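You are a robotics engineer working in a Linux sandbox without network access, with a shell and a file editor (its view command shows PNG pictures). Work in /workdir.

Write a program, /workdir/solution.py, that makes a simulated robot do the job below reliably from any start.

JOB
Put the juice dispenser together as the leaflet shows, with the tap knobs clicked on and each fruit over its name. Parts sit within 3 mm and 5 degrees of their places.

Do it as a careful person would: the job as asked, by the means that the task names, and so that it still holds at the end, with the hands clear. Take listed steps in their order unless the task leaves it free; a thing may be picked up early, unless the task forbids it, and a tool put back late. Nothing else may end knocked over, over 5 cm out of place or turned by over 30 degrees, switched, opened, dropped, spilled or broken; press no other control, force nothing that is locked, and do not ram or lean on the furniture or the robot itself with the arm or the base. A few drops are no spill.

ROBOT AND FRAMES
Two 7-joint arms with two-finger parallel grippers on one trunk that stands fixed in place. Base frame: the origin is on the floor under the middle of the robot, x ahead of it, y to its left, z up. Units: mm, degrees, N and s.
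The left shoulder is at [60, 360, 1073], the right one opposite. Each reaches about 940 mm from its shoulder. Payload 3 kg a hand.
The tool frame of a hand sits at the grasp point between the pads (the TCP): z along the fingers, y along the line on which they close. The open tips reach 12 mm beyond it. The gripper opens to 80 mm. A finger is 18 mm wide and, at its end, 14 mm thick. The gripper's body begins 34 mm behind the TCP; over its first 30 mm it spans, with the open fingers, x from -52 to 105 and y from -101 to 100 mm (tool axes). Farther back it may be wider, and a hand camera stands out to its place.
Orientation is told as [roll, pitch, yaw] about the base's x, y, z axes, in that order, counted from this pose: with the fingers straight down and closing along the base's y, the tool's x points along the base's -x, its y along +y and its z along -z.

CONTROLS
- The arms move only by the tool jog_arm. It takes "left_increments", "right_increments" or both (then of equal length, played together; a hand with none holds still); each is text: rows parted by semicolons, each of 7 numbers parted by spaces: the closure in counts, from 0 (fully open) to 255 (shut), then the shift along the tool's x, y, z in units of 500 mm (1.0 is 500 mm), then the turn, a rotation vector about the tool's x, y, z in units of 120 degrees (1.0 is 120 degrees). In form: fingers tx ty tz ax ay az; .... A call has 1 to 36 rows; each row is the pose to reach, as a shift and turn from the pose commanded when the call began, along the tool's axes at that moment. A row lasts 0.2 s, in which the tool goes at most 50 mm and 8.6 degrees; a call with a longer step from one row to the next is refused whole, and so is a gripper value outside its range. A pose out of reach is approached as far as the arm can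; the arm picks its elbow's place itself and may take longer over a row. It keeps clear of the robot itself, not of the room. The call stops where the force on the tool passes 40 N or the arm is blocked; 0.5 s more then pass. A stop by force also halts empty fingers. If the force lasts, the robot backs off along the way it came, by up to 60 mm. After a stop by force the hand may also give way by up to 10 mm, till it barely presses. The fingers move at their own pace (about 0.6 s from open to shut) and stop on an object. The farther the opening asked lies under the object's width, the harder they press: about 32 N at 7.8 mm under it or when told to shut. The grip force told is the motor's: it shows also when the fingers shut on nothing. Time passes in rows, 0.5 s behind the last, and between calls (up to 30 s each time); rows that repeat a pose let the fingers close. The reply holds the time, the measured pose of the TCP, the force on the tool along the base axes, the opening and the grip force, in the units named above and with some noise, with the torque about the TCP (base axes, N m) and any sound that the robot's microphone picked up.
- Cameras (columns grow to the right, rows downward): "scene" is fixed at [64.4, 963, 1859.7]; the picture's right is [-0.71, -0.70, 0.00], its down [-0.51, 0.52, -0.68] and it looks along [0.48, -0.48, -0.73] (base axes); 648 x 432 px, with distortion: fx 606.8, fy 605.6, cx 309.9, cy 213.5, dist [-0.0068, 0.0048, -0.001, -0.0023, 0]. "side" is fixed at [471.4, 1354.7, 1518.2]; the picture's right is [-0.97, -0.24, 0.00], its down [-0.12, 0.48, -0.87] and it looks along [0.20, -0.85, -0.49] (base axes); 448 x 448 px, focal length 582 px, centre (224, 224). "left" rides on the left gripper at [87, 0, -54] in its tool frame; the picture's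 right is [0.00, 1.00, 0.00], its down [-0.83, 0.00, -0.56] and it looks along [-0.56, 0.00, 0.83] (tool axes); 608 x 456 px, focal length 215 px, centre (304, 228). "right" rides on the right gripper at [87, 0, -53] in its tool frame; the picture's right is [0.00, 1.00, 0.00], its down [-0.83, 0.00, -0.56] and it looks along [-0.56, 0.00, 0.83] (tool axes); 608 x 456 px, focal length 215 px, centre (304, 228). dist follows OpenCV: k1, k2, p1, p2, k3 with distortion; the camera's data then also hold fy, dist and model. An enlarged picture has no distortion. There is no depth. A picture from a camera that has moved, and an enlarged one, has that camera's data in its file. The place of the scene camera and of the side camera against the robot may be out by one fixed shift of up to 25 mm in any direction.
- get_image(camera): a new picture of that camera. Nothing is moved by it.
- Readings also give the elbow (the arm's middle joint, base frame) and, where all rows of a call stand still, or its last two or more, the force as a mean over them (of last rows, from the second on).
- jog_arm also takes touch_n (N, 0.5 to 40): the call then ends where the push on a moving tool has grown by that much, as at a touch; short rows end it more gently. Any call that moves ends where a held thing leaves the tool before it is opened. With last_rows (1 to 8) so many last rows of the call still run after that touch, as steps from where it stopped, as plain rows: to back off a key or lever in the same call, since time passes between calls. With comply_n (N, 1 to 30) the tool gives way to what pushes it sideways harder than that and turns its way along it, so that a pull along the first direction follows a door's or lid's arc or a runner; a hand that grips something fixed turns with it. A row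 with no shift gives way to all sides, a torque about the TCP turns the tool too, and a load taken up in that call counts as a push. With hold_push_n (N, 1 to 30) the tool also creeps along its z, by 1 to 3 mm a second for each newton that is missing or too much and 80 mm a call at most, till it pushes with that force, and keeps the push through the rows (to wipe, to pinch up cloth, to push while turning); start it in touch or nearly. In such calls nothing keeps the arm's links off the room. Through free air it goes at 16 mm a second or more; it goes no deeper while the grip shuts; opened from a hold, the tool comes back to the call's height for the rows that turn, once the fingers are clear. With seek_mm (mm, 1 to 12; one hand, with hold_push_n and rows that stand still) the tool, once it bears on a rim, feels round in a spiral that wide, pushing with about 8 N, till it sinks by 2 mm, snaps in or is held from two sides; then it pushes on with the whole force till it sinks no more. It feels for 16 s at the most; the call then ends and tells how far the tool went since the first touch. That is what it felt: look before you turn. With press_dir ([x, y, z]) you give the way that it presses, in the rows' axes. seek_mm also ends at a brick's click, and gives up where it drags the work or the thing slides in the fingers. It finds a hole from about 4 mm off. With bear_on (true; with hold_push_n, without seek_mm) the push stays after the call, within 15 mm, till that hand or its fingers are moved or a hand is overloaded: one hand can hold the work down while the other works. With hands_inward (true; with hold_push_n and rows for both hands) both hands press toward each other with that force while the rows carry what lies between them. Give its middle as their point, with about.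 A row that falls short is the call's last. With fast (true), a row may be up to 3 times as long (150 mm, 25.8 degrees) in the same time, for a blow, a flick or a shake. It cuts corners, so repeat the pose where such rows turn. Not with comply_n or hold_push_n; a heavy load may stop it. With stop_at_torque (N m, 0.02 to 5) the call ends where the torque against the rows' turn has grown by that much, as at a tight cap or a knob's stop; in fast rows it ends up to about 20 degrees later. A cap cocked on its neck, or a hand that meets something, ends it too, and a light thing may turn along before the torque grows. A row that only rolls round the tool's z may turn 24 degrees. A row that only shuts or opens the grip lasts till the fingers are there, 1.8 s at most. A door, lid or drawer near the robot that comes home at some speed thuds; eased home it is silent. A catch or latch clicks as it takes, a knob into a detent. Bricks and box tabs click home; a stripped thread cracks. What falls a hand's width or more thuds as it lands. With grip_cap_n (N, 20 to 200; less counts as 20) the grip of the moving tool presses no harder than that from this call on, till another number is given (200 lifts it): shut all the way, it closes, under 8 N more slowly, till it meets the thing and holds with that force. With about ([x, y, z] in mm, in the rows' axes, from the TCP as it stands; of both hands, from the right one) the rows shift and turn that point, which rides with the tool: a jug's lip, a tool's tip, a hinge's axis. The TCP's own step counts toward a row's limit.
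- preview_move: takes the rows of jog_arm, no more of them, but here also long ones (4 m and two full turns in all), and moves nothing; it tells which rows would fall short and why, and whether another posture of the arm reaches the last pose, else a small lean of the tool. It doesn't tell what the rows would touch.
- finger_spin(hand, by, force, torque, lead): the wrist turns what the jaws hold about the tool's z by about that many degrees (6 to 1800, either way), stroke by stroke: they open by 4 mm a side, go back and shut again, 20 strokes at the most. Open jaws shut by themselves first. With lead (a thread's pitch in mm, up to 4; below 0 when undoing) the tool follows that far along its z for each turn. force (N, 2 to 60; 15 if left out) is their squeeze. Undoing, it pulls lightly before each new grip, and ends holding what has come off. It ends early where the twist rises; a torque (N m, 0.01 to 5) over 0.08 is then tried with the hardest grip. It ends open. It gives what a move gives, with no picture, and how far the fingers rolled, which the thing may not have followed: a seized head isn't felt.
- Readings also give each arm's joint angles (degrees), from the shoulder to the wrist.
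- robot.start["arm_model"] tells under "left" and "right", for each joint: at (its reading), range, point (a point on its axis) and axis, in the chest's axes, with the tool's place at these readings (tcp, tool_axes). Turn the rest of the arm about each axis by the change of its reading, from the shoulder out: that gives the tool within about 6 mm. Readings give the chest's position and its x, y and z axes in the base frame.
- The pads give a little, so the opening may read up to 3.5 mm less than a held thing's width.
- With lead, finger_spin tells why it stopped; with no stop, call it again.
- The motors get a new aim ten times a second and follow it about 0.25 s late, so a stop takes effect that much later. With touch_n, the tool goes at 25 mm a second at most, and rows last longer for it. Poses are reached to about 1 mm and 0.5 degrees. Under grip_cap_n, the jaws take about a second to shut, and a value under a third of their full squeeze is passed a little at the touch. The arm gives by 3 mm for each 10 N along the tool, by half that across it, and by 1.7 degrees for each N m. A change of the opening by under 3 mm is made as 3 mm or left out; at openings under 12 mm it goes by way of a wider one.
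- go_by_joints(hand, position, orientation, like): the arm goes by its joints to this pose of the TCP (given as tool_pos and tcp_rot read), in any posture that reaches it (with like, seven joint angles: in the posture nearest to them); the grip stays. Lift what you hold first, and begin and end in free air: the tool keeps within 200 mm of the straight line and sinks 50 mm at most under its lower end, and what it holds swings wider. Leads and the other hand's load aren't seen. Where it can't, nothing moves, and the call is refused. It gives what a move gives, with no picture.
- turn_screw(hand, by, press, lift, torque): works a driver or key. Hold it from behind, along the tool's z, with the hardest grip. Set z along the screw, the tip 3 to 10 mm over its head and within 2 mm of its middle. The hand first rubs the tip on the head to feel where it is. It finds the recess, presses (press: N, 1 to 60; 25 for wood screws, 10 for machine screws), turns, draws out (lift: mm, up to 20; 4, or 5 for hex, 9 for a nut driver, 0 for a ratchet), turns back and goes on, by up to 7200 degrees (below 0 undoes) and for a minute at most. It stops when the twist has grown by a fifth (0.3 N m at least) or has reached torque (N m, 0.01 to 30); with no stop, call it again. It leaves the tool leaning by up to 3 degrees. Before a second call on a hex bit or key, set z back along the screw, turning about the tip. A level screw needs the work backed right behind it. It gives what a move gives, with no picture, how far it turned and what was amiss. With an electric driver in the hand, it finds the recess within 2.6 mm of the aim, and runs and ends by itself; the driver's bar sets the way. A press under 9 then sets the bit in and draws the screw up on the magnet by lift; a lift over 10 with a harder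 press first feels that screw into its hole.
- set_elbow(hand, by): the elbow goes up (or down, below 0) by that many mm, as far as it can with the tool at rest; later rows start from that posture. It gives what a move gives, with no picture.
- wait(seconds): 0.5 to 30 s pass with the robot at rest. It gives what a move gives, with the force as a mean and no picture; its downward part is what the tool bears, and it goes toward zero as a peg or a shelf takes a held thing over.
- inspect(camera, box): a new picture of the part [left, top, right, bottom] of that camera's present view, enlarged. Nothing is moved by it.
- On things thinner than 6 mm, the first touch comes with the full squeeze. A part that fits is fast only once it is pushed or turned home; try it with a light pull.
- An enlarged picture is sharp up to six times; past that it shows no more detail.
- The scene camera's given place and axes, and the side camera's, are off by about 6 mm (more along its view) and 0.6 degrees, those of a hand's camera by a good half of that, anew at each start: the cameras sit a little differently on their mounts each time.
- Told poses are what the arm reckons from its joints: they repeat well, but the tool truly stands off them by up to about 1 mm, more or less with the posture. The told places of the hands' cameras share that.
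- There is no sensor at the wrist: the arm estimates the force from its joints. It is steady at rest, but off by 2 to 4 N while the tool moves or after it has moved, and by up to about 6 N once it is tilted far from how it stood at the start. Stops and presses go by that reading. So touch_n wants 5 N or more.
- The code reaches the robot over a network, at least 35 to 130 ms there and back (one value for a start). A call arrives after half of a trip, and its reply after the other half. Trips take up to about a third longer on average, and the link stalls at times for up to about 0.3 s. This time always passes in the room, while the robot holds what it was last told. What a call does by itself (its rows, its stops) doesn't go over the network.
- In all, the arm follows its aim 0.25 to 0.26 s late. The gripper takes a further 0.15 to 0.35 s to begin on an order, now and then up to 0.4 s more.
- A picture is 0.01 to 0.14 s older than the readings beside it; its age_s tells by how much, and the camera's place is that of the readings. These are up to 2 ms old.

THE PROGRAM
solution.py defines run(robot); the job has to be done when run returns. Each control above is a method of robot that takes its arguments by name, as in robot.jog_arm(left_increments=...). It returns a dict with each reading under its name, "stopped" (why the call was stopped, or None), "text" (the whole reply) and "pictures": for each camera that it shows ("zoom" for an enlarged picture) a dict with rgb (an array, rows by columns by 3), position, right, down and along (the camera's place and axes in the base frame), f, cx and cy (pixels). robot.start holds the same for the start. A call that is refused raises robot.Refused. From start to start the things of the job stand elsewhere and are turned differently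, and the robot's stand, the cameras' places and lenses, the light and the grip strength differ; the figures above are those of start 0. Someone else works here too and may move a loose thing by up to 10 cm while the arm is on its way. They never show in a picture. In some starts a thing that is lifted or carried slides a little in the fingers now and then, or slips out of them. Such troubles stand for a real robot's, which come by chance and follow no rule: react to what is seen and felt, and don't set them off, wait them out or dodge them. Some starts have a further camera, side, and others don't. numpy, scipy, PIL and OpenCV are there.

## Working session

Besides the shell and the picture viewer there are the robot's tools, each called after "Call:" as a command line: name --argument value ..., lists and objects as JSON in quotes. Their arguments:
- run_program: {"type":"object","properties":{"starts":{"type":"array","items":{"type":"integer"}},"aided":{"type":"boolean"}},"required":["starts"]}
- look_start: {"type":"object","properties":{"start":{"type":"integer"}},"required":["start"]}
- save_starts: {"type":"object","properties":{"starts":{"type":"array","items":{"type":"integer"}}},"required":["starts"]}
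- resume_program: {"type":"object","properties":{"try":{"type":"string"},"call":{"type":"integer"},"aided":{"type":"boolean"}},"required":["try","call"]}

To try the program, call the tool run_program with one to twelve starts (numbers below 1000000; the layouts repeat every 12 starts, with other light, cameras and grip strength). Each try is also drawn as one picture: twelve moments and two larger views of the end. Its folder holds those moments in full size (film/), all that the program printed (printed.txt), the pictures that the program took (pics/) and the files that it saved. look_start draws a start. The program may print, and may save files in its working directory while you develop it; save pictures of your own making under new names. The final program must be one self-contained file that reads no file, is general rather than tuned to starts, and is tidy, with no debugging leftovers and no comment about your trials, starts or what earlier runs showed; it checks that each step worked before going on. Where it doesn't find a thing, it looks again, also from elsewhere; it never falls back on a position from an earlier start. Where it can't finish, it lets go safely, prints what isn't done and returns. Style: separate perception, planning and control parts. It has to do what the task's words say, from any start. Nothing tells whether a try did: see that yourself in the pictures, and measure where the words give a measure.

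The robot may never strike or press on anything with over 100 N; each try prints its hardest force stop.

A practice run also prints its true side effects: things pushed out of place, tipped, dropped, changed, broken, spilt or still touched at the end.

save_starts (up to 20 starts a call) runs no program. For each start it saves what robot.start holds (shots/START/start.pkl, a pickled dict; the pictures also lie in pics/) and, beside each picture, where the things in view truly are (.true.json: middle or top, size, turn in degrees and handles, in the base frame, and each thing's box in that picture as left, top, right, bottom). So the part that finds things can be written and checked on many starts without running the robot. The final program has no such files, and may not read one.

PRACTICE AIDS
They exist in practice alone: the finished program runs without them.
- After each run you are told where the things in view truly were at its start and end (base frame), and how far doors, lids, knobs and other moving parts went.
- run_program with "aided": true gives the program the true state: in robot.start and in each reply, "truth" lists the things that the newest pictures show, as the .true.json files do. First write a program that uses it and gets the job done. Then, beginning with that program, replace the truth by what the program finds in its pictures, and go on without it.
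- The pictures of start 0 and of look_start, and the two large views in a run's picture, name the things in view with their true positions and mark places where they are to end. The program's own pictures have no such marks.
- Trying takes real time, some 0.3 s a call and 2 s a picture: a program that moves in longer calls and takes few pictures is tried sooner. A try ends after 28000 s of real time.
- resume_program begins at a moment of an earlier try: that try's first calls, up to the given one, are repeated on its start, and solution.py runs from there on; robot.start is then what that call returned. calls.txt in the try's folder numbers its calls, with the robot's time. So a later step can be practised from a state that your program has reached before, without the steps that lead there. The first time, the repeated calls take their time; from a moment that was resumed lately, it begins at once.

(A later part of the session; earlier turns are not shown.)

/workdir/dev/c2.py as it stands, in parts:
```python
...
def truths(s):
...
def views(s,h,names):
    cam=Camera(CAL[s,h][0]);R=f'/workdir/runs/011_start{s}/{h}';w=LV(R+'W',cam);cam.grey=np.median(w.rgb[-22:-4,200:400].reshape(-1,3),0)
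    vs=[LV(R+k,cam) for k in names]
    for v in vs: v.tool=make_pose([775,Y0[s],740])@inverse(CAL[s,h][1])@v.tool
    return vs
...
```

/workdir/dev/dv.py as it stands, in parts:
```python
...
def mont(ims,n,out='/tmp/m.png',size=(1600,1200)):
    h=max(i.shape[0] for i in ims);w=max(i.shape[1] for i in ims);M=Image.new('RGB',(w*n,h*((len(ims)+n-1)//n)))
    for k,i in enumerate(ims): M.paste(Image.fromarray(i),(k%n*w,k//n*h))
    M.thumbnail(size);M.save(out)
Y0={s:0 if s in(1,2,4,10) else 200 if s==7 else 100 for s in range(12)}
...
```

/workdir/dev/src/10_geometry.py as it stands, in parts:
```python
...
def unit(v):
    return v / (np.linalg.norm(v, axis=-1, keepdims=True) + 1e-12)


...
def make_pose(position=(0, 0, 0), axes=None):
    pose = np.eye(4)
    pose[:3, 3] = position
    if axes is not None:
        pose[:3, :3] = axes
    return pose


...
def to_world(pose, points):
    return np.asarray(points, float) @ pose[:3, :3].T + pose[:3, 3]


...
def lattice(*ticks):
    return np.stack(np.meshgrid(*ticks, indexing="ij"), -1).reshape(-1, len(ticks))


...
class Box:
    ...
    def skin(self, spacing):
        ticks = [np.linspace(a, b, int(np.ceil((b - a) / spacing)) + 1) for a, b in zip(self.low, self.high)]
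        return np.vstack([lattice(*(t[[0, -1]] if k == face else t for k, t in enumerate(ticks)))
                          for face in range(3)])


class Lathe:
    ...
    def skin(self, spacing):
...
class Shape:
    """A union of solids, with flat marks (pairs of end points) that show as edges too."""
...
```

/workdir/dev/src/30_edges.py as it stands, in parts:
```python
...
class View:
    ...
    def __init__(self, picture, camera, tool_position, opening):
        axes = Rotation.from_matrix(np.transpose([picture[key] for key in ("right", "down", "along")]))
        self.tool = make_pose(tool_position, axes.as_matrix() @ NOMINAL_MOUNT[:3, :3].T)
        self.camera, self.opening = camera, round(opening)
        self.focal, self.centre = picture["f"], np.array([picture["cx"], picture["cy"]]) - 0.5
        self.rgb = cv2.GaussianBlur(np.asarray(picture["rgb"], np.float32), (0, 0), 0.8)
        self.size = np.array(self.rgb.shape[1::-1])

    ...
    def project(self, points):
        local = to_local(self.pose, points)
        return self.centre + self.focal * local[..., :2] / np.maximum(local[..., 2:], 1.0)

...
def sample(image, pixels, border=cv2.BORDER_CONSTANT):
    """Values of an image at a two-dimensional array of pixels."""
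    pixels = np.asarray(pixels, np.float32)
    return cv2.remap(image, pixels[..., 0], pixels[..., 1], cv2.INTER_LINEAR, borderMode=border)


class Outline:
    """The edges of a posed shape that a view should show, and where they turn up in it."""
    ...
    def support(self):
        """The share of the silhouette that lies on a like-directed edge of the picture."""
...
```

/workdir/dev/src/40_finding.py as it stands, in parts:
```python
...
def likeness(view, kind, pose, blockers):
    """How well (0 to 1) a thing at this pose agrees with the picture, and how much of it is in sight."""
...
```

```bash
cd /workdir && cat dev/dv.py dev/c1.py dev/c2.py dev/c3.py; cat dev/xlib.py; cat showtrue.py
```

```text
import sys,pickle,glob,json,time,os
os.environ['OMP_NUM_THREADS']='1'
from PIL import Image
for f in sorted(glob.glob('/workdir/dev/src/*.py')): exec(compile(open(f).read(),f,'exec'))
np.set_printoptions(precision=2,suppress=True,linewidth=190)
def ld(n):
    d=pickle.load(open(n+'.pkl','rb'));d['rgb']=np.array(Image.open(n+'.png').convert('RGB'));return d
def LV(n,cam):
    p=ld(n);v=View(p,cam,p['tcp'],p['width']);v.truth=p.get('truth');v.meta=p;return v
def draw(v,items,k=1,blockers=()):
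    im=cv2.resize(np.clip(v.rgb,0,255).astype(np.uint8),None,fx=k,fy=k,interpolation=cv2.INTER_CUBIC)
    for sh,pose in items:
        o=Outline(v,sh,pose,blockers)
        for p,f in zip(o.pixels,o.outer): cv2.circle(im,(int(round(((p[0]+.5)*k-.5)*8)),int(round(((p[1]+.5)*k-.5)*8))),7,(255,0,255) if f else (0,255,255),-1,cv2.LINE_AA,3)
    return im
def mont(ims,n,out='/tmp/m.png',size=(1600,1200)):
    h=max(i.shape[0] for i in ims);w=max(i.shape[1] for i in ims);M=Image.new('RGB',(w*n,h*((len(ims)+n-1)//n)))
    for k,i in enumerate(ims): M.paste(Image.fromarray(i),(k%n*w,k//n*h))
    M.thumbnail(size);M.save(out)
Y0={s:0 if s in(1,2,4,10) else 200 if s==7 else 100 for s in range(12)}
def six(p,ref=np.eye(4),frame=None):
    d=difference(p,ref,ref if frame is None else frame);d[3:]=np.degrees(d[3:]);return d
exec(open('/workdir/dev/dv.py').read())
def solve(views,seen,cam,base,ts):
    m0=cam.mount;fr=base@make_pose([-40,0,90])
    def un(x): return nudged(m0,x[:6],np.eye(4)),nudged(base,np.r_[x[6:9],0,0,x[9]],fr)
    def res(x):
        m,b=un(x);return np.concatenate([difference(v.tool@m@s,b,fr)/np.r_[[.4]*3,[np.radians(.1)]*3] for v,s in zip(views,seen)]+[x[:3]/ts])
    r=least_squares(res,np.zeros(10),x_scale=[1]*3+[.01]*3+[1]*3+[.01]);cam.mount,b=un(r.x);return b,r.fun
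out={};ims=[]
for s in(0,1,3,5,6,7,8,11):
  for h in 'lr':
    t=time.time();cam=Camera();R=f'/workdir/runs/011_start{s}/{h}';true=make_pose([775,Y0[s],740])
    vs=[LV(R+k,cam) for k in 'ABC'];seen=[];sup=[]
    for v in vs:
        p=slide(v,BASE.shape,true,25);p=fit([v],BASE.shape,p,[20,20,20,1,1,1],7);p=fit([v],BASE.shape,p,[20,20,20,1,1,1],2);seen.append(inverse(v.pose)@p);sup.append(Outline(v,BASE.shape,p).support())
    b,r=solve(vs,seen,cam,true,10)
    fv=[LV(R+k,cam) for k in('Fa','Fb')];T=fv[0].tool
    p=fit(fv,PADS,T,[3,3,3,0,0,0],2.5,frame=T);d=six(p,T)[:3]
    cam.mount=shifted(cam.mount,-d);b2,r2=solve(vs,seen,cam,b,.01)
    print(s,h,np.array(sup),'base',six(b,true)[[0,1,2,5]],'%.1f'%np.abs(r).max(),'pads',d,np.array([Outline(v,PADS,T).support() for v in fv]),'base2',six(b2,true)[[0,1,2,5]],'%.1f'%np.abs(r2).max(),'m',six(cam.mount,NOMINAL_MOUNT),'%.1f'%(time.time()-t))
    out[s,h]=cam.mount,b2
    if s==0: ims+=[draw(v,[(BASE.shape,b2)]) for v in vs[:1]]+[draw(v,[(PADS,T)]) for v in fv]
pickle.dump(out,open('/workdir/dev/cal.pkl','wb'));mont(ims,3,size=(1400,900))
exec(open('/workdir/dev/dv.py').read())
CAL=pickle.load(open('/workdir/dev/cal.pkl','rb'))
def truths(s):
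    T={}
    for f in glob.glob(f'/workdir/shots/{s}/pics/*.true.json'):
        d=json.load(open(f));d=d if isinstance(d,list) else d.get('things',d)
        for t in d: T[t['name'],tuple(t['centre'])]=t
    out=[];y0=Y0[s]
    for t in T.values():
        n=t['name'].split()[-1]
        if n in('topper','piston'): continue
        c=t['centre'];out.append((n,make_pose([c[0]+(24 if n=='bowl' else 0),c[1],740],turn('z',t['yaw']+90))))
    for k in(1,-1): out+=[('block',make_pose([735,y0+k*305,740])),('piston',make_pose([713,y0+k*305,742])),('lime' if k>0 else 'mango',make_pose([757,y0+k*305,758]))]
    return out
def views(s,h,names):
    cam=Camera(CAL[s,h][0]);R=f'/workdir/runs/011_start{s}/{h}';w=LV(R+'W',cam);cam.grey=np.median(w.rgb[-22:-4,200:400].reshape(-1,3),0)
    vs=[LV(R+k,cam) for k in names]
    for v in vs: v.tool=make_pose([775,Y0[s],740])@inverse(CAL[s,h][1])@v.tool
    return vs
if __name__=='__main__':
  S={}
  for s,h in CAL:
    A,C,D,E=views(s,h,'ACDE');B=make_pose([775,Y0[s],740])
    top=np.median(sample(A.rgb,[A.project(to_world(B,lattice(np.linspace(-150,-100,6),np.linspace(-25,25,6),[6])))])[0],0)
    tab=np.median(D.rgb.reshape(-1,3),0)
    print(s,h,A.camera.grey.round(),top.round(),tab.round(),end=' | ' if h=='l' else '\n')
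    f=lambda c:np.c_[np.log((c[:,0]+4)/(c[:,1]+4)*top[1]/top[0]),np.log((c[:,1]+4)/(c[:,2]+4)*top[2]/top[1]),c.max(1)/top.max()]
    S.setdefault('table',[]).append(f(tab[None]))
    for k,n in((1,'Lmango'),(-1,'Llime')): S.setdefault(n,[]).append(f(sample(A.rgb,[A.project(to_world(B,lattice([-72],k*72+np.array([-39,39]),np.linspace(62,103,9))))])[0]))
    for n,p in truths(s):
        for v in(D,E):
            P=SHAPES[n].skin(2.);P=P[~SHAPES[n].hides(P,to_local(p,v.eye),-.2)];P=to_world(p,P);px=v.project(P)
            if v.covers(px).all() and not v.hidden(P,[]).any(): S.setdefault(n,[]).append(f(sample(v.rgb,[px[::len(px)//500+1]])[0]))
    c=E.rgb.reshape(-1,3);S.setdefault('knob',[]).append(f(c[(c[:,0]>2.3*c[:,1])]))
  for n,a in S.items():
    a=np.vstack(a);print(n.ljust(8),*[np.percentile(a[:,k],[3,25,50,75,97]) for k in range(3)])
__name__='x'
exec(open('/workdir/dev/c2.py').read())
E={};ims=[]
for s in sorted({k[0] for k in CAL}):
    sc=Scene(make_pose([775,Y0[s],740]));t=time.time();T=truths(s);allv=[]
    for h in 'lr':
        for v in views(s,h,'DE'):
            A,=views(s,h,'A');v.camera.grey=np.median(sample(A.rgb,[A.project(to_world(sc.base,lattice(np.linspace(-150,-100,6),np.linspace(-25,25,6),[6])))])[0],0)
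            for k in sc.missing(): sc.search(v,k)
            allv.append(v)
        r=find_base(LV(f'/workdir/runs/011_start{s}/{h}W',Camera()));print(six(r[0],sc.base)[[0,1,2,5]].round(1),r[1],end=' ')
    print(s,'missing',[k.name for k in sc.missing()],'%.1fs'%(time.time()-t))
    for th in sc.things[1:]:
        n=th.kind.name.split()[-1];c=[six(th.pose,p,make_pose(p[:3,3])) for m,p in T if m==n]
        d=min(c,key=lambda d:np.hypot(*d[:2])) if c else np.zeros(6);d[5]=wrap(d[5],th.kind.period) if th.kind.period else 0
        E.setdefault(n,[]).append([np.hypot(*d[:2]),abs(d[5]),th.merit])
        if np.hypot(*d[:2])>3 or abs(d[5])>3: print('   BAD',n,th.pose[:3,3],d,th.merit)
    if s==int(sys.argv[1]): mont([draw(v,[(t.kind.shape,t.pose) for t in sc.things[1:]]) for v in allv],2)
for n,e in E.items(): e=np.array(e);print(n.ljust(8),len(e),'median',np.median(e,0),'max',e.max(0)[:2],'min merit %.2f'%e[:,2].min())
import numpy as np, cv2, pickle
from PIL import Image
from scipy.spatial.transform import Rotation as Rot
R0=np.diag([-1.,1.,-1.])
def rpy(r=0,p=0,y=0): return Rot.from_euler('xyz',[r,p,y],degrees=True).as_matrix()@R0
def counts(w): return float(np.clip(255*(1-w/80.),0,255))
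class Arm:
    def __init__(s,robot,side):
        s.r=robot;s.side=side;s.open=80.;s.upd(robot.start); s.open=80. if s.grip<1 and s.width>78 else s.width
    def upd(s,rep):
        k=s.side
        if k+'_tool_pos' in rep:
            s.pos=np.array(rep[k+'_tool_pos'],float);s.R=rpy(*rep[k+'_tcp_rot']);s.rot=rep[k+'_tcp_rot']
            s.width=rep[k+'_width'];s.force=np.array(rep[k+'_ft_force']);s.grip=rep[k+'_grasp_force'];s.j=rep.get(k+'_joint angles');s.t=rep['time']
        s.rep=rep
    def rows(s,pos,R=None,step=45,astep=8,hold=0,w=None):
        if w is not None: s.open=w
        R=s.R if R is None else R
        d=s.R.T@(np.array(pos,float)-s.pos); rv=Rot.from_matrix(s.R.T@R).as_rotvec(degrees=True)
        n=int(max(1,np.ceil(np.linalg.norm(d)/step),np.ceil(np.linalg.norm(rv)/astep)))
        fr=[(i+1)/n for i in range(n)]+[1]*hold
        return ';'.join(' '.join(f'{v:.6f}' for v in [counts(s.open),*(d*f/500),*(rv*f/120)]) for f in fr)
    def go(s,pos,R=None,step=45,astep=8,hold=0,w=None,v=True,**kw):
        rep=s.r.jog_arm(**{s.side+'_increments':s.rows(pos,R,step,astep,hold,w)},**kw)
        s.upd(rep)
        if v: s.show('go '+str(np.round(pos,1)))
        return rep
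    def show(s,m=''):
        known=('left_','right_','chest','time')
        extra=[l for l in s.rep['text'].split('\n') if not l.startswith(known)]
        print(s.side,m,'t',s.t,'->',s.pos,s.rot,'F',s.force,'w',s.width,'g',s.grip,s.rep['stopped'],extra, list(s.rep.get('pictures',{})))
    def rel(s,d,**kw): return s.go(s.pos+np.array(d,float),**kw)
    def cam(s):
        return dict(position=s.pos+s.R@[87,0,-54],right=s.R@[0,1,0],down=s.R@[-.827,0,-.562],along=s.R@[-.562,0,.827],f=214.6,cx=304,cy=228)
    def zoom(s,pt,z,name=None):
        u,v=proj(s.cam(),pt); w,h=304/z,228/z
        u=np.clip(u,w,608-w);v=np.clip(v,h,456-h)
        rep=s.r.inspect(camera=s.side,box=[int(round(x)) for x in (u-w,v-h,u+w,v+h)])
        p=rep['pictures']['zoom']
        if name: save(name,p,s,rep)
        return p
    def pic(s,name=None):
        rep=s.r.get_image(camera=s.side);p=rep['pictures'][s.side]
        if name: save(name,p,s,rep)
        return p
def save(name,p,arm=None,rep=None):
    Image.fromarray(p['rgb']).save(name+'.png')
    d={k:v for k,v in p.items() if k!='rgb'}
    if arm: d.update(tcp=arm.pos,R=arm.R,width=arm.width,side=arm.side)
    if rep: d['truth']=rep.get('truth')
    pickle.dump(d,open(name+'.pkl','wb'))
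def proj(c,P):
    d=np.asarray(P,float)-c['position'];z=d@c['along']
    return np.stack([c['cx']+c['f']*(d@c['right'])/z,c['cy']+c['f']*(d@c['down'])/z],-1)
def fixzoom(robot,cam,pt,z,name):
    c=robot.start['pictures'][cam] if cam in robot.start.get('pictures',{}) else FIX.setdefault(cam,None) or FIX.__setitem__(cam,robot.get_image(camera=cam)['pictures'][cam]) or FIX[cam]
    H,W=c['rgb'].shape[:2];u,v=proj(c,pt);w,h=W/2/z,H/2/z
    u=np.clip(u,w,W-w);v=np.clip(v,h,H-h)
    rep=robot.inspect(camera=cam,box=[int(round(x)) for x in (u-w,v-h,u+w,v+h)])
    save(name,rep['pictures']['zoom'],None,rep)
FIX={}
def lookpose(target,dist,tilt,yaw=0,off=0):
    """tool pose so camera sees target at 'off' degrees from optical axis (toward nadir), ray tilted from vertical by tilt"""
    R=rpy(0,34.2-off-tilt,yaw)
    d=Rot.from_euler('z',yaw,degrees=True).apply([np.sin(np.radians(tilt)),0,-np.cos(np.radians(tilt))])
    return np.array(target)-d*dist-R@[87,0,-54],R
def ori(head,lean):
    """tool x heads toward azimuth 'head'; fingers lean toward that heading by 'lean' (camera rises)"""
    return Rot.from_euler('ZY',[head,-lean],degrees=True).as_matrix()@np.diag([1.,-1.,-1.])
def look(A,target,head,elev,dist,z,name,off=0):
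    """camera on the 'head' side of target, elev degrees from the vertical"""
    R=ori(head,34.2-elev+off)
    d=Rot.from_euler('z',head,degrees=True).apply([np.sin(np.radians(elev)),0,np.cos(np.radians(elev))])
    A.go(np.array(target)+d*dist-R@[87,0,-54],R,hold=2,v=False)
    if A.rep['stopped'] or 'out of reach' in A.rep['text']: A.show(name)
    A.zoom(target,z,name)
LOG=open('log.txt','w',buffering=1)
def log(*a): print(*a,file=LOG)
class CArm(Arm):
    def __init__(s,*a):
        super().__init__(*a);s.sync()
    def sync(s): s.cp,s.cR=s.pos.copy(),s.R.copy()
    def go(s,pos,R=None,step=45,astep=8,hold=0,w=None,v='',**kw):
        R=s.cR if R is None else R;pos=np.array(pos,float)
        s.pos,s.R=s.cp,s.cR
        rep=s.r.jog_arm(**{s.side+'_increments':s.rows(pos,R,step,astep,hold,w)},**kw);s.upd(rep)
        s.cp,s.cR=pos,R
        extra=[l for l in rep['text'].split('\n') if not l.startswith(('left_','right_','chest','time','stops so',s.side+' joints'))]
        if v or extra or rep['stopped']: log(s.side[0],v,*s.pos,'F',*np.round(s.force).astype(int),'w',s.width,int(s.grip),(rep['stopped'] or '')[:90],str(extra or '')[:150],watch(rep))
        if rep['stopped'] or 'reach' in str(extra) or 'hold_push_n' in kw: s.sync()
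        return rep
    def rel(s,d,**kw): return s.go(s.cp+np.array(d,float),**kw)

WATCH=[]
def watch(rep):
    return ' '.join(f"| {t['name'].split()[-1]} {t['centre'][0]:.0f} {t['centre'][1]:.0f} z{t['foot_top_z'][0]:.0f}-{t['foot_top_z'][1]:.0f} t{t['tilt']}" for t in rep.get('truth') or [] for n,sg in WATCH if t['name'].endswith(n) and t['centre'][1]*sg>0)
import json,glob,sys
for s in sys.argv[1:]:
    print('start',s)
    seen={}
    for f in glob.glob(f'shots/{s}/pics/*.true.json'):
        d=json.load(open(f))
        for k in d:
            if k not in('things','time_s'): print(k,d[k])
        for t in d['things']:
            t=dict(t);t.pop('box',None)
            seen[(t['name'],tuple(t.get('centre',[])))]=t
    for k in sorted(seen): print('  ',*seen[k].values())
```

View /workdir/start0/pics/000_scene.png

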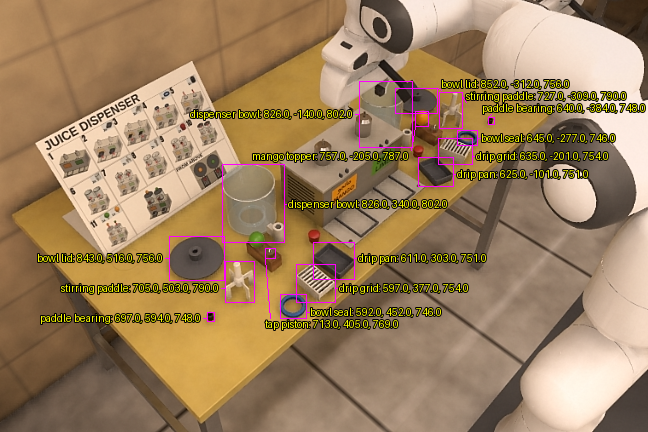

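```bash
cd /workdir && cat dev/e6.py dev/e7.py dev/e8.py dev/e9.py; time python3 dev/c3.py 11; ls runs; ls runs/011_start0 runs/010_start*
```

```text
def run(robot):
    L=CArm(robot,'left');R=CArm(robot,'right')
    R.go([450,-350,1150])
    T={t['name']:t for t in robot.start['truth'] if t['centre'][1]>0}
    P=lambda n:T[n]['centre'][:2]
    two=abs(P('bowl seal')[0]-592)<3
    jobs=[('seal',P('bowl seal'),0,18,12,0,45,66,(775,72,870),-20,52),
      ('bearing',P('paddle bearing'),0,17,16,0,25,30,(775,72,920),-20,20),
      ('bowl',(850,240+58),0,120,125,0,20,24,(775,72+58,870),0,20),
      ('paddle',P('stirring paddle'),0,97,100,T['stirring paddle']['yaw']+90,15,30,(775,72,890),0,24),
      ('piston',(713,305),2,44,55,0,35,34,(680,72,880),0,38),
      ('knob',(708.75,203.4) if two else (697.4,211.5),0,22,22,0,35,40,(680,72,924),0,16),
      ('lid',P('bowl lid'),0,30,33,0,25,44,(775,72,988),-20,12),
      ('lime',(757,305),18,35,50,0,25,48,(775,72,1003),-20,22)]
    h=180
    def travel(p,h2,lean):
        nonlocal h
        if abs(h2-h)>150: L.go((L.cp+p)/2,ori((h+h2)/2,0))
        L.go(p,ori(h2,lean));h=h2
    def exact(p,**kw):
        Rr=L.cR;L.go(p,hold=2,**kw);L.sync();L.go(p,Rr,hold=1,v='exact')
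    def truth(nm,goal):
        L.zoom(goal,3,nm)
        for t in pickle.load(open(nm+'.pkl','rb'))['truth']:
            if abs(t['centre'][1]-72)<50: log('   ',*[t[k] for k in('name','centre','yaw','tilt','foot_top_z')])
    for nm,xy,z0,gz,H,hd,lean,w,goal,hd2,depth in jobs:
        log('-----',nm)
        if nm=='knob': hd=-75;lean=20
        travel(np.array([*xy,1000.]),hd,lean)
        exact([*xy,740+z0+gz+50],w=w)
        L.go([*xy,740+z0+gz],step=12,hold=2,v='down')
        L.go(L.cp,w=48 if nm=='seal' and not two else 0,hold=4,v='grip')
        L.rel([0,0,40],step=10);L.go([*xy,1080 if nm in('bowl','lid','lime') else 1110 if nm=='paddle' else 1020],v='up');L.zoom(L.pos,2.5,nm+'_held')
        g=np.array(goal,float)+[0,0,gz]
        travel(np.array([g[0],g[1],L.cp[2]]),hd2,lean)
        if nm=='bowl': exact(g+[0,0,70])
        if nm=='paddle': exact(g+[0,0,55])
        exact(g+[0,0,depth+4],step=15,w=0);L.zoom(L.pos,2,nm+'_above')
        for k in range(22):
            L.rel([0,0,-4],step=2,hold=2,v=f'push {L.cp[2]-4-g[2]:.0f}')
            if L.force[2]>(12 if nm in('paddle',) and L.pos[2]<g[2]+3 else 26) or L.rep['stopped']: break
        truth(nm+'_in',goal)
        Rr=L.cR;L.go([g[0],g[1],L.pos[2]],hold=1,v='relax')
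        L.go(L.cp,w=w,hold=4,v='open')
        L.go(L.cp-(Rr[:,2]*25 if nm=='seal' else 0)+[0,0,30],step=10,v='clear');truth(nm+'_done',goal)
        L.go([g[0]-20,g[1],1090],hold=2);L.sync();fixzoom(robot,'scene',[740,72,940],5,nm+'_scene')
    L.go([600,250,1100])
def run(robot):
    arms={1:CArm(robot,'left'),-1:CArm(robot,'right')}
    for sg,L in arms.items():
        L.go([520,sg*340,1130],ori(sg*90,0));L.go([560,sg*360,1080],ori(0,25))
    for sg,L in arms.items():
        T={t['name']:t for t in robot.start['truth'] if t['centre'][1]*sg>0}
        P=lambda n:T[n]['centre'][:2]
        def exact(p,R=None,**kw):
            Rr=L.cR if R is None else R;L.go(p,Rr,hold=2,**kw);L.sync();L.go(p,Rr,hold=1,v='exact')
        def push(zend,fmax=28):
            while L.cp[2]>zend:
                L.rel([0,0,-4],step=2,hold=2,v=f'push {L.cp[2]-4:.0f}')
                if L.force[2]>fmax or L.rep['stopped']: break
        xy=P('bowl seal');g=np.array([775,sg*72,0.]);WATCH[:]=[('seal',sg)]
        L.go([*xy,980]);exact([*xy,800],w=66);L.go([*xy,755],step=12,hold=2);L.go(L.cp,w=49,hold=4,v='grip')
        L.rel([0,0,30],step=10);L.go([*xy,1000]);L.go(g+[0,0,1000],ori(-sg*20,25));exact(g+[0,0,960],step=15);L.zoom(L.pos,2,f'seal_above{sg}')
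        L.go(g+[0,0,931],step=4,hold=2,v='on cone')
        if sg>0:
            L.go(L.cp,w=0,hold=4,v='shut');push(900)
        else: push(920)
        L.zoom(L.pos,2,f'seal_in{sg}')
        L.go(g+[0,0,L.pos[2]]);L.go(L.cp,w=66,hold=4,v='open');L.go(g+[0,0,955],step=10)
        exact(g+[0,0,950],ori(-sg*20,42),w=43);L.go(g+[0,0,925 if sg>0 else 940],step=4,v='near');push(875)
        L.zoom(L.pos,2,f'seal_down{sg}');L.go(g+[0,0,960],step=10,v='up');L.go(g+[0,0,1000]);L.sync()
        xy=P('paddle bearing');WATCH[:]=[('bearing',sg)]
        if xy[0]>670: L.go([560,sg*360,1080],ori(0,25));continue
        L.go([*xy,1000],ori(0,30));exact([*xy,800],w=30);L.go([*xy,756],step=12,hold=2);L.go(L.cp,w=0,hold=4,v='grip')
        L.go([*xy,1000]);L.go(g+[0,0,1000],ori(-sg*20,30));exact(g+[0,0,958],step=15);L.zoom(L.pos,2,f'bearing{sg}');push(915)
        L.go(g+[0,0,L.pos[2]]);L.go(L.cp,w=30,hold=4,v='open');L.go(g+[0,0,1000],step=15,v='up');L.go([560,sg*360,1080],ori(0,25))
def run(robot):
    arms={1:CArm(robot,'left'),-1:CArm(robot,'right')}
    def exact(p,R=None,**kw):
        Rr=L.cR if R is None else R;L.go(p,Rr,hold=2,**kw);L.sync();L.go(p,Rr,hold=1,v='exact')
    def push(zend,fmax=28):
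        while L.cp[2]>zend:
            L.rel([0,0,-4],step=2,hold=2,v=f'push {L.cp[2]-4:.0f}')
            if L.force[2]>fmax or L.rep['stopped']: break
    L=arms[-1];WATCH[:]=[('seal',-1)];g=np.array([775,-72,0.])-3*np.array([np.cos(.35),np.sin(.35),0])
    L.go([700,-72,1000],ori(20,48),w=68);exact(g+[0,0,960]);L.zoom(L.pos,2,'seal_above');L.go(g+[0,0,920],step=8,hold=2);L.go(L.cp,w=0,hold=4,v='shut');push(865)
    L.go(g+[0,0,L.pos[2]]);L.go(L.cp,w=68,hold=4,v='open');L.go(g+[0,0,1000],step=15);L.go([500,-360,1100],ori(0,25))
    L=arms[1]
    jobs=[('bowl',(850,240+58),0,120,0,20,24,(775,72+58,870),0,20),
      ('paddle',(702,396),0,97,-3,15,30,(775,72,890),0,24),
      ('piston',(713,305),2,50,0,35,34,(680,72,880),0,38),
      ('knob',(708.75,203.4),0,22,90,-13,40,(680,72,924),165,16)]
    for nm,xy,z0,gz,hd,lean,w,goal,hd2,depth in jobs:
        WATCH[:]=[(nm,1)] if nm!='knob' else [('piston',1)]
        if nm in('piston','knob'): WATCH.append(('bowl',1))
        L.go([*xy,1040.],ori(hd,lean))
        exact([*xy,740+z0+gz+50],w=w)
        L.go([*xy,740+z0+gz],step=12,hold=2)
        L.go(L.cp,w=0,hold=4,v='grip')
        L.rel([0,0,40],step=10);L.go([*xy,1110 if nm=='paddle' else 1080],v='up');L.zoom(L.pos,2.5,nm+'_held')
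        g=np.array(goal,float)+[0,0,gz]
        L.go([g[0],g[1],L.cp[2]],ori(hd2,lean))
        if nm=='bowl': exact(g+[0,0,70])
        exact(g+[0,0,depth+4],step=15,w=0);L.zoom(L.pos,1.5,nm+'_above')
        push(g[2]-25)
        L.zoom(L.pos,1.5,nm+'_in')
        L.go([g[0],g[1],L.pos[2]],hold=1)
        if nm=='knob': L.rel([0,0,3],hold=2,v='pull');L.rel([0,0,3],hold=2,v='pull');L.rel([0,0,-6],hold=2,v='back')
        L.go(L.cp,w=w,hold=4,v='open')
        L.go(L.cp+[0,0,30],step=10);L.zoom(goal,2,nm+'_done')
        L.go([g[0]-20,g[1],1090],hold=2,v='away');L.sync();fixzoom(robot,'scene',[740,72,940],5,nm+'_scene')
    L.go([600,250,1100])
def run(robot):
    y0=np.mean([t['centre'][1] for t in robot.start['truth'] if t['name']=='dispenser bowl'])
    y0=min((0,100,200),key=lambda v:min(abs(v+k-y0) for k in(0,240,-240)))
    arms={1:CArm(robot,'left'),-1:CArm(robot,'right')}
    arms[-1].go([430,-400,1130])
    for sg,A in arms.items():
        n=A.side[0]
        def cam(eye,head,lean):
            R=ori(head,lean);A.sync();A.go(np.array(eye,float)-R@[87,0,-54],R,hold=1)
        az=np.degrees(np.arctan2(y0+sg*50-sg*360,700))
        cam([450,y0+sg*70,1050],180,-10);A.pic(n+'W');A.zoom([715,y0,815],2.2,n+'A')
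        cam([610,y0+sg*210,1110],az+sg*100,5);A.zoom([730,y0,820],2,n+'B')
        cam([720,y0+sg*50,1130],az,25);A.zoom([750,y0,860],2,n+'C')
        az=np.degrees(np.arctan2(y0+sg*340-sg*360,700))
        cam([800,y0+sg*340,1100],az,34);A.zoom([830,y0+sg*340,740],2,n+'D')
        cam([620,y0+sg*340,1060],az,34);A.zoom([670,y0+sg*340,740],2,n+'E');A.pic(n+'V')
        for k in(1,-1): A.zoom(A.pos+A.R@[0,k*46,0],6,n+'F'+'ab'[k<0])
        if sg>0:
            for rows in('0 0.2 0 0.2 0 0 0;0 0.6 0 0.6 0 0 0','0 0.05 0 0 0 0 0'):
                r=robot.preview_move(left_increments=rows);log({k:v for k,v in r.items() if k!='truth'})
            A.go([430,430,1130])
[-4.4  0.9  2.9  0.2] 1 [ 8.  -5.1 -5.9 -0.2] 1 0 missing ['drip pan', 'bowl', 'block'] 13.7s
[4.8 2.7 1.9 0.1] 1 [-5.4 -1.2  1.5  0.3] 1 1 missing ['bowl', 'drip grid', 'block'] 15.0s
[-1.  -3.  -1.4  0.2] 1 [ 4.   3.6 -3.8  0.2] 1 3 missing ['drip pan', 'bowl', 'drip grid', 'block'] 16.0s
[ 3.4 -0.5 -2.1  0.2] 1 [ 8.   1.2  0.2 -0.1] 1 5 missing ['bowl', 'block'] 17.2s
   BAD pan [636.15 311.9  740.  ] [ 3.15 -0.1   0.    0.   -0.    0.07] 0.7547169811320755
[2.1 4.7 0.9 0.4] 1 [ 3.9  0.3 -1.9  0.1] 1 6 missing ['drip pan', 'bowl', 'drip grid', 'block'] 15.2s
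[ 0.9 -4.8  1.6 -0.1] 1 [-7.7  4.5 -2.   0.2] 1 7 missing ['drip pan', 'bowl'] 14.9s
   BAD bearing [749.32 -29.13 740.  ] [151.32 223.87   0.     0.     0.     0.  ] 0.7692307692307693
   BAD block [ 734.2  -102.87  740.  ] [-0.8   2.13  0.    0.   -0.    4.48] 0.6582278481012658
[-1.9 -5.7 -2.1 -0. ] 1 [ 7.   0.1 -3.5  0.3] 1 8 missing ['bowl', 'block'] 16.8s
[ 0.7  3.7 -5.7  0.5] 1 [ 0.9  0.6 -4.1  0.1] 1 11 missing ['bowl', 'drip grid'] 18.1s
   BAD block [ 734.42 -203.56  740.  ] [-0.58  1.44  0.    0.   -0.    3.15] 0.6282051282051282
lid      16 median [0.73 0.   0.97] max [1.69 0.  ] min merit 0.94
lime     8 median [0.58 0.   1.  ] max [1.25 0.  ] min merit 0.98
bowl     1 median [0.89 0.15 0.64] max [0.89 0.15] min merit 0.64
paddle   16 median [0.87 0.25 0.77] max [1.95 1.5 ] min merit 0.63
bearing  16 median [1.06 0.   0.97] max [270.22   0.  ] min merit 0.77
seal     16 median [0.91 0.   0.89] max [1.84 0.  ] min merit 0.77
knob     16 median [0.  0.  0.9] max [0. 0.] min merit 0.75
grid     12 median [0.93 0.18 0.88] max [1.27 0.35] min merit 0.81
block    10 median [0.88 0.89 0.82] max [2.28 4.48] min merit 0.63
piston   16 median [0.65 0.   0.76] max [1.37 0.  ] min merit 0.68
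mango    8 median [0.86 0.   0.97] max [1.58 0.  ] min merit 0.77
pan      12 median [1.19 0.49 0.74] max [3.15 1.68] min merit 0.62
002_start0
003_start0
004_start0
005_start1
005_start2
005_start4
006_start10
006_start2
006_start4
007_start2
008_start2
008_start4
009_start1
009_start2
010_start2
011_start0
011_start1
011_start11
011_start3
011_start5
011_start6
011_start7
011_start8
runs/010_start2:
bowl_above.pkl
bowl_above.png
bowl_done.pkl
bowl_done.png
bowl_held.pkl
bowl_held.png
bowl_in.pkl
bowl_in.png
bowl_scene.pkl
bowl_scene.png
calls.txt
film
film.png
knob_above.pkl
knob_above.png
knob_done.pkl
knob_done.png
knob_held.pkl
knob_held.png
knob_in.pkl
knob_in.png
knob_scene.pkl
knob_scene.png
log.txt
paddle_above.pkl
paddle_above.png
paddle_done.pkl
paddle_done.png
paddle_held.pkl
paddle_held.png
paddle_in.pkl
paddle_in.png
paddle_scene.pkl
paddle_scene.png
pics
piston_above.pkl
piston_above.png
piston_done.pkl
piston_done.png
piston_held.pkl
piston_held.png
piston_in.pkl
piston_in.png
piston_scene.pkl
piston_scene.png
printed.txt
seal_above.pkl
seal_above.png
solution.py

runs/011_start0:
calls.txt
film
film.png
lA.pkl
lA.png
lB.pkl
lB.png
lC.pkl
lC.png
lD.pkl
lD.png
lE.pkl
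lE.png
lFa.pkl
lFa.png
lFb.pkl
lFb.png
lV.pkl
lV.png
lW.pkl
lW.png
log.txt
pics
printed.txt
rA.pkl
rA.png
rB.pkl
rB.png
rC.pkl
rC.png
rD.pkl
rD.png
rE.pkl
rE.png
rFa.pkl
rFa.png
rFb.pkl
rFb.png
rV.pkl
rV.png
rW.pkl
rW.png
solution.py
real	2m8.257s
user	2m3.092s
sys	0m10.140s
```

```bash
cd /workdir && cat > dev/c4.py <<'EOF'
__name__='x'
exec(open('/workdir/dev/c2.py').read())
K={k.name.split()[-1]:k for k in SEARCH_ORDER}
def greyed(s,h,names):
    vs=views(s,h,'A'+names);B=make_pose([775,Y0[s],740]);A=vs[0]
    A.camera.grey=np.median(sample(A.rgb,[A.project(to_world(B,lattice(np.linspace(-150,-100,6),np.linspace(-25,25,6),[6])))])[0],0)
    return vs[1:]
def crop(v,kind,p,n=400,over=True,pad=1.25):
    px=v.project(to_world(p,kind.shape.skin(10.)));c=(px.min(0)+px.max(0))/2;r=np.ptp(px,axis=0).max()/2*pad;k=n/2/r
    im=cv2.warpAffine(np.clip(v.meta['rgb'] if hasattr(v,'meta') else v.rgb,0,255).astype(np.uint8),np.array([[k,0,n/2-k*c[0]],[0,k,n/2-k*c[1]]]),(n,n),flags=cv2.INTER_CUBIC)
    if over:
        o=Outline(v,kind.shape,p)
        for q,f in zip((o.pixels-c)*k+n/2,o.outer): cv2.circle(im,(int(q[0]*8),int(q[1]*8)),9,(255,0,255) if f else (0,255,255),-1,cv2.LINE_AA,3)
    return im
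if len(sys.argv)>2 and sys.argv[0].endswith('c4.py'):
  ims=[]
  for n in sys.argv[1].split(','):
    for sh in sys.argv[2].split(','):
        s,h=int(sh[:-1]),sh[-1];v,=greyed(s,h,'D' if n in('bowl','lid') else 'E')
        p=[p for m,p in truths(s) if m==n and (p[1,3]-Y0[s])*(1 if h=='l' else -1)>0][0]
        p=fit([v],K[n].shape,p,[1,1,0,0,0,.5],1.5)
        ims.append(crop(v,K[n],p));print(n,sh,likeness(v,K[n],p,[]),Outline(v,K[n].shape,p).support())
  mont(ims,4,size=(1600,1600))
EOF
python3 dev/c4.py pan,block,bowl,grid 0l,3r,6l,11r
```

```text
pan 0l (np.float64(0.6160714285714286), np.float64(1.0)) 0.6160714285714286
pan 3r (np.float64(0.44339622641509435), np.float64(1.0)) 0.44339622641509435
pan 6l (np.float64(0.7545454545454545), np.float64(1.0)) 0.7545454545454545
pan 11r (np.float64(0.660377358490566), np.float64(1.0)) 0.660377358490566
block 0l (np.float64(0.6964285714285714), np.float64(1.0)) 0.6964285714285714
block 3r (np.float64(0.6698113207547169), np.float64(1.0)) 0.6698113207547169
block 6l (np.float64(0.7870370370370371), np.float64(1.0)) 0.7870370370370371
block 11r (np.float64(0.7037037037037037), np.float64(1.0)) 0.7037037037037037
bowl 0l (np.float64(0.6011396011396012), np.float64(0.9669421487603306)) 0.6011396011396012
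bowl 3r (np.float64(0.5977011494252874), np.float64(1.0)) 0.5977011494252874
bowl 6l (np.float64(0.6160714285714286), np.float64(0.968299711815562)) 0.6160714285714286
bowl 11r (np.float64(0.5594202898550724), np.float64(1.0)) 0.5594202898550724
grid 0l (np.float64(0.8795180722891566), np.float64(1.0)) 0.8795180722891566
grid 3r (np.float64(0.8363171355498721), np.float64(1.0)) 0.8363171355498721
grid 6l (np.float64(0.8542199488491049), np.float64(1.0)) 0.8542199488491049
grid 11r (np.float64(0.8056265984654731), np.float64(1.0)) 0.8056265984654731
```

View /tmp/m.png

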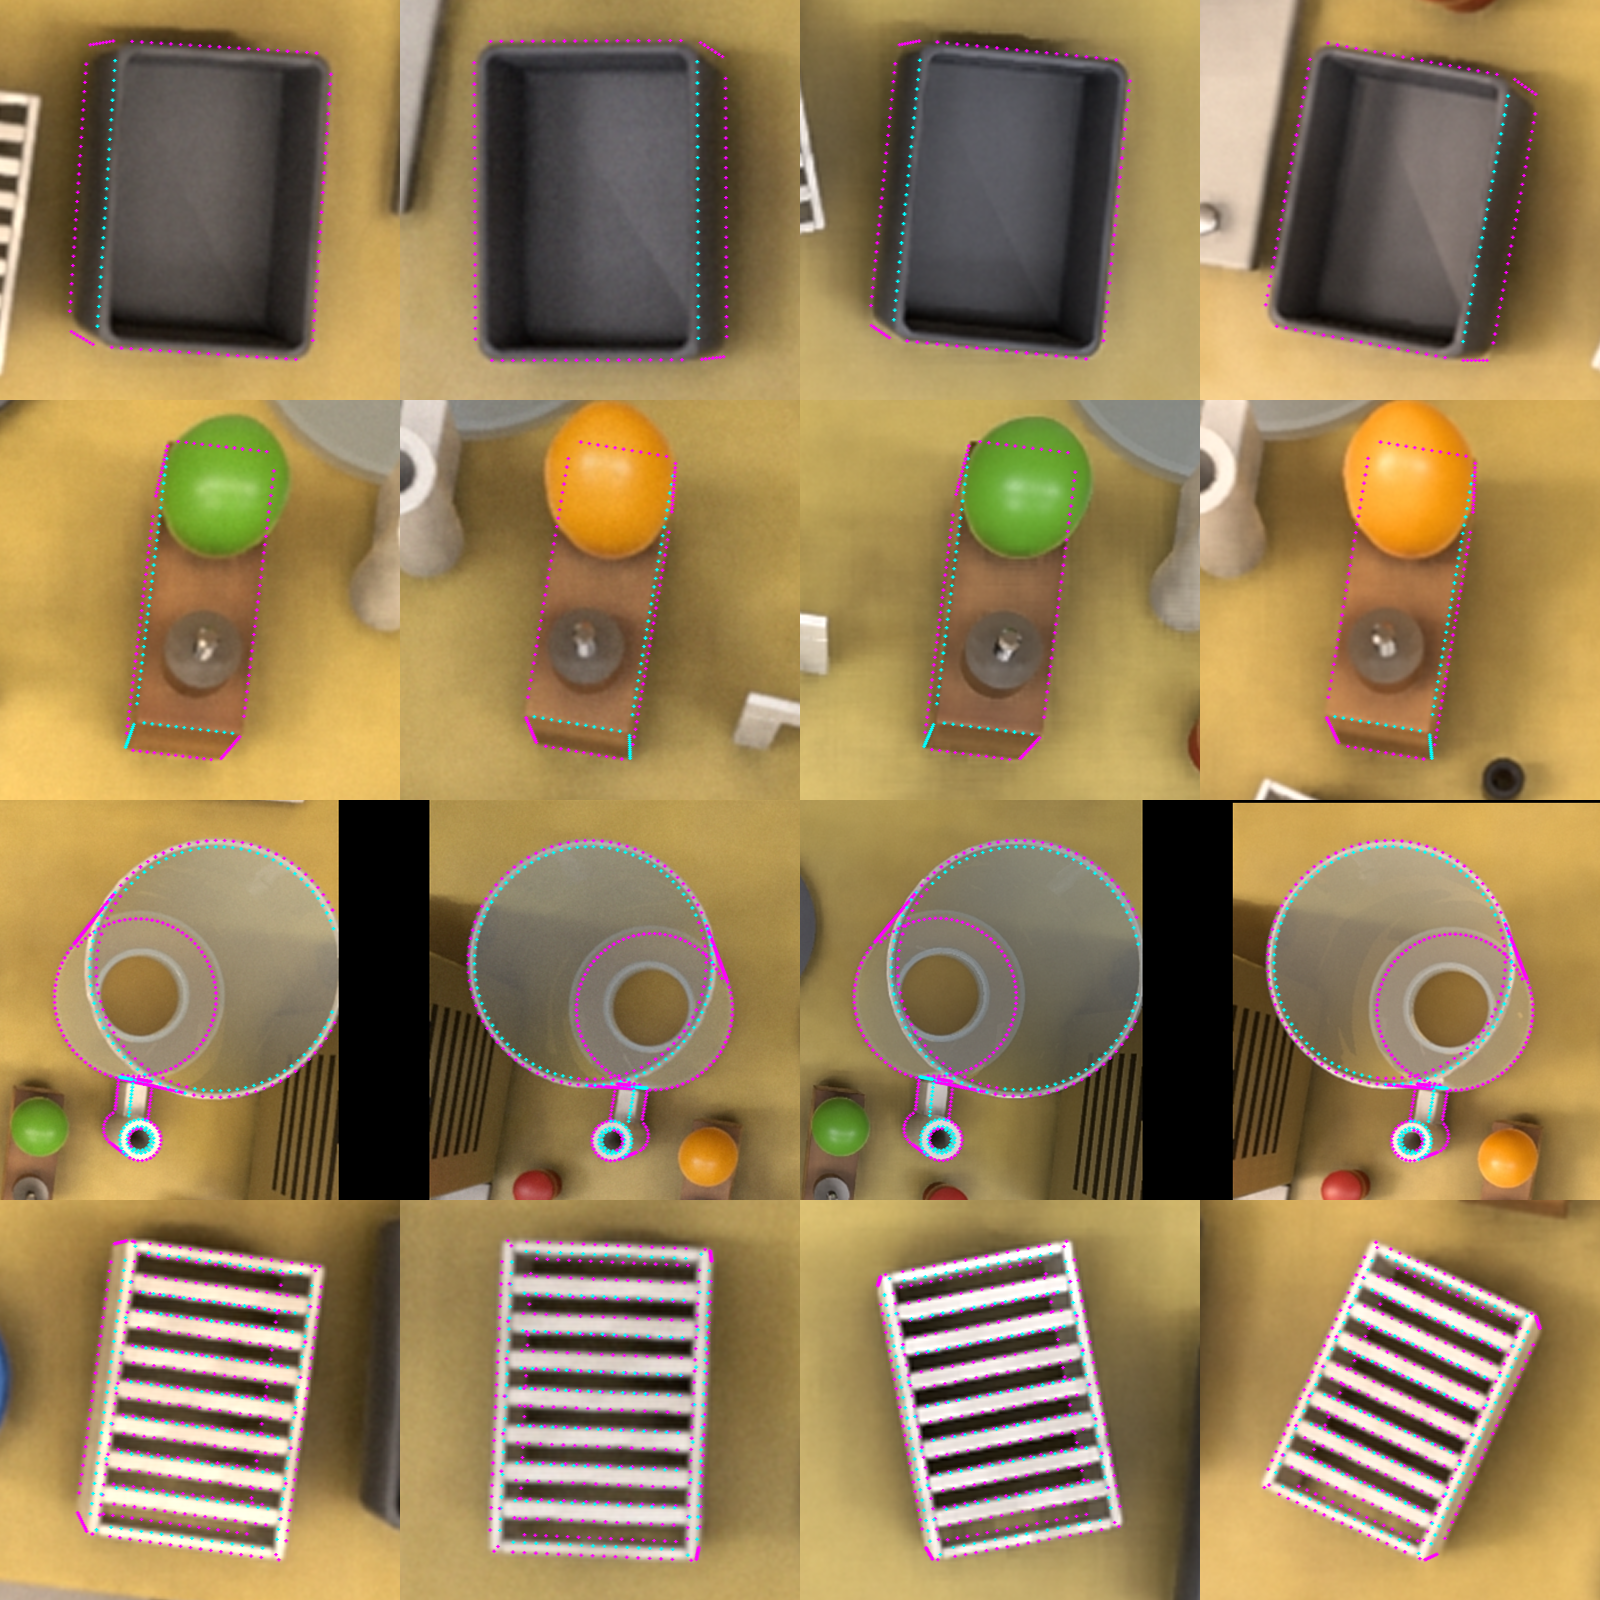

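```bash
cd /workdir && cat > dev/c5.py <<'EOF'
exec(open('/workdir/dev/c4.py').read())
from scipy.ndimage import maximum_filter
def strength(v,P,T):
    px=v.project(P);n=unit(v.project(P+.05*T)-px)[...,::-1]*[1,-1]
    d=sample(v.rgb,px+n*.7,cv2.BORDER_REPLICATE)-sample(v.rgb,px-n*.7,cv2.BORDER_REPLICATE)
    return np.sqrt(np.linalg.norm(d,axis=2)).mean(1)
ims=[]
for n,R,Z in(('bowl',np.arange(20,66,.25),np.arange(-10,136,1.)),('pan',np.arange(-7,3,.1),np.arange(-5,28,.25))):
    acc=0;G=lattice(R,Z)
    for s,h in CAL:
        v,=greyed(s,h,'D' if n=='bowl' else 'E')
        p=[p for m,p in truths(s) if m==n and (p[1,3]-Y0[s])*(1 if h=='l' else -1)>0][0]
        if n=='bowl':
            p=fit([v],Shape(K[n].shape.solids[1:2]),p,[2,2,0,0,0,0],1.5)
            a=np.linspace(0,6.283,60);P=np.stack([G[:,:1]*np.cos(a),G[:,:1]*np.sin(a),G[:,1:]+0*a],-1);T=np.c_[-np.sin(a),np.cos(a),0*a]
        else:
            m=[((sx*39.5,-22,21.3),(sx*39.5,22,21.3)) for sx in(1,-1)]+[((-34,sx*27.5,21.3),(34,sx*27.5,21.3)) for sx in(1,-1)]
            p=fit([v],Shape([Box((0,0),(0,0),(0,0))],m),p,[2,2,0,0,0,1],1.5)
            u=np.linspace(-1,1,15);B=np.vstack([np.c_[40+0*u,22*u],np.c_[-40+0*u,22*u],np.c_[34*u,28+0*u],np.c_[34*u,-28+0*u]]);N=np.repeat([[1,0],[-1,0],[0,1],[0,-1]],15,0)
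            P=np.concatenate([B+G[:,:1,None]*N,G[:,1:,None]+0*B[:,:1]],-1);T=np.c_[N[:,::-1],0*N[:,0]]
        acc=acc+strength(v,to_world(p,P),T@p[:3,:3].T)/16
    A=acc.reshape(len(R),len(Z));pk=np.argwhere((A==maximum_filter(A,7))&(A>np.percentile(A,80)))
    print(n,[(round(R[i],2),Z[j],round(A[i,j],2)) for i,j in sorted(pk,key=lambda k:-A[tuple(k)])[:10]].__repr__().replace('np.float64','').replace('np.float32',''))
    ims.append(cv2.applyColorMap(cv2.resize((255*(A.T[::-1]-A.min())/np.ptp(A)).astype(np.uint8),(500,500)),cv2.COLORMAP_JET)[...,::-1].copy())
mont(ims,2)
EOF
python3 dev/c5.py
```

```text
bowl [((61.0), (122.0), (6.92)), ((28.0), (6.0), (6.53)), ((58.5), (122.0), (6.13)), ((59.25), (126.0), (6.03)), ((30.0), (19.0), (4.95)), ((31.0), (-5.0), (4.86)), ((60.0), (6.0), (4.77)), ((32.75), (12.0), (4.56)), ((57.0), (6.0), (3.04)), ((37.75), (53.0), (2.85))]
pan [((-0.5), (21.5), (5.88)), ((-1.0), (19.0), (5.64)), ((-1.3), (23.5), (5.49)), ((-2.5), (21.25), (5.47))]
```

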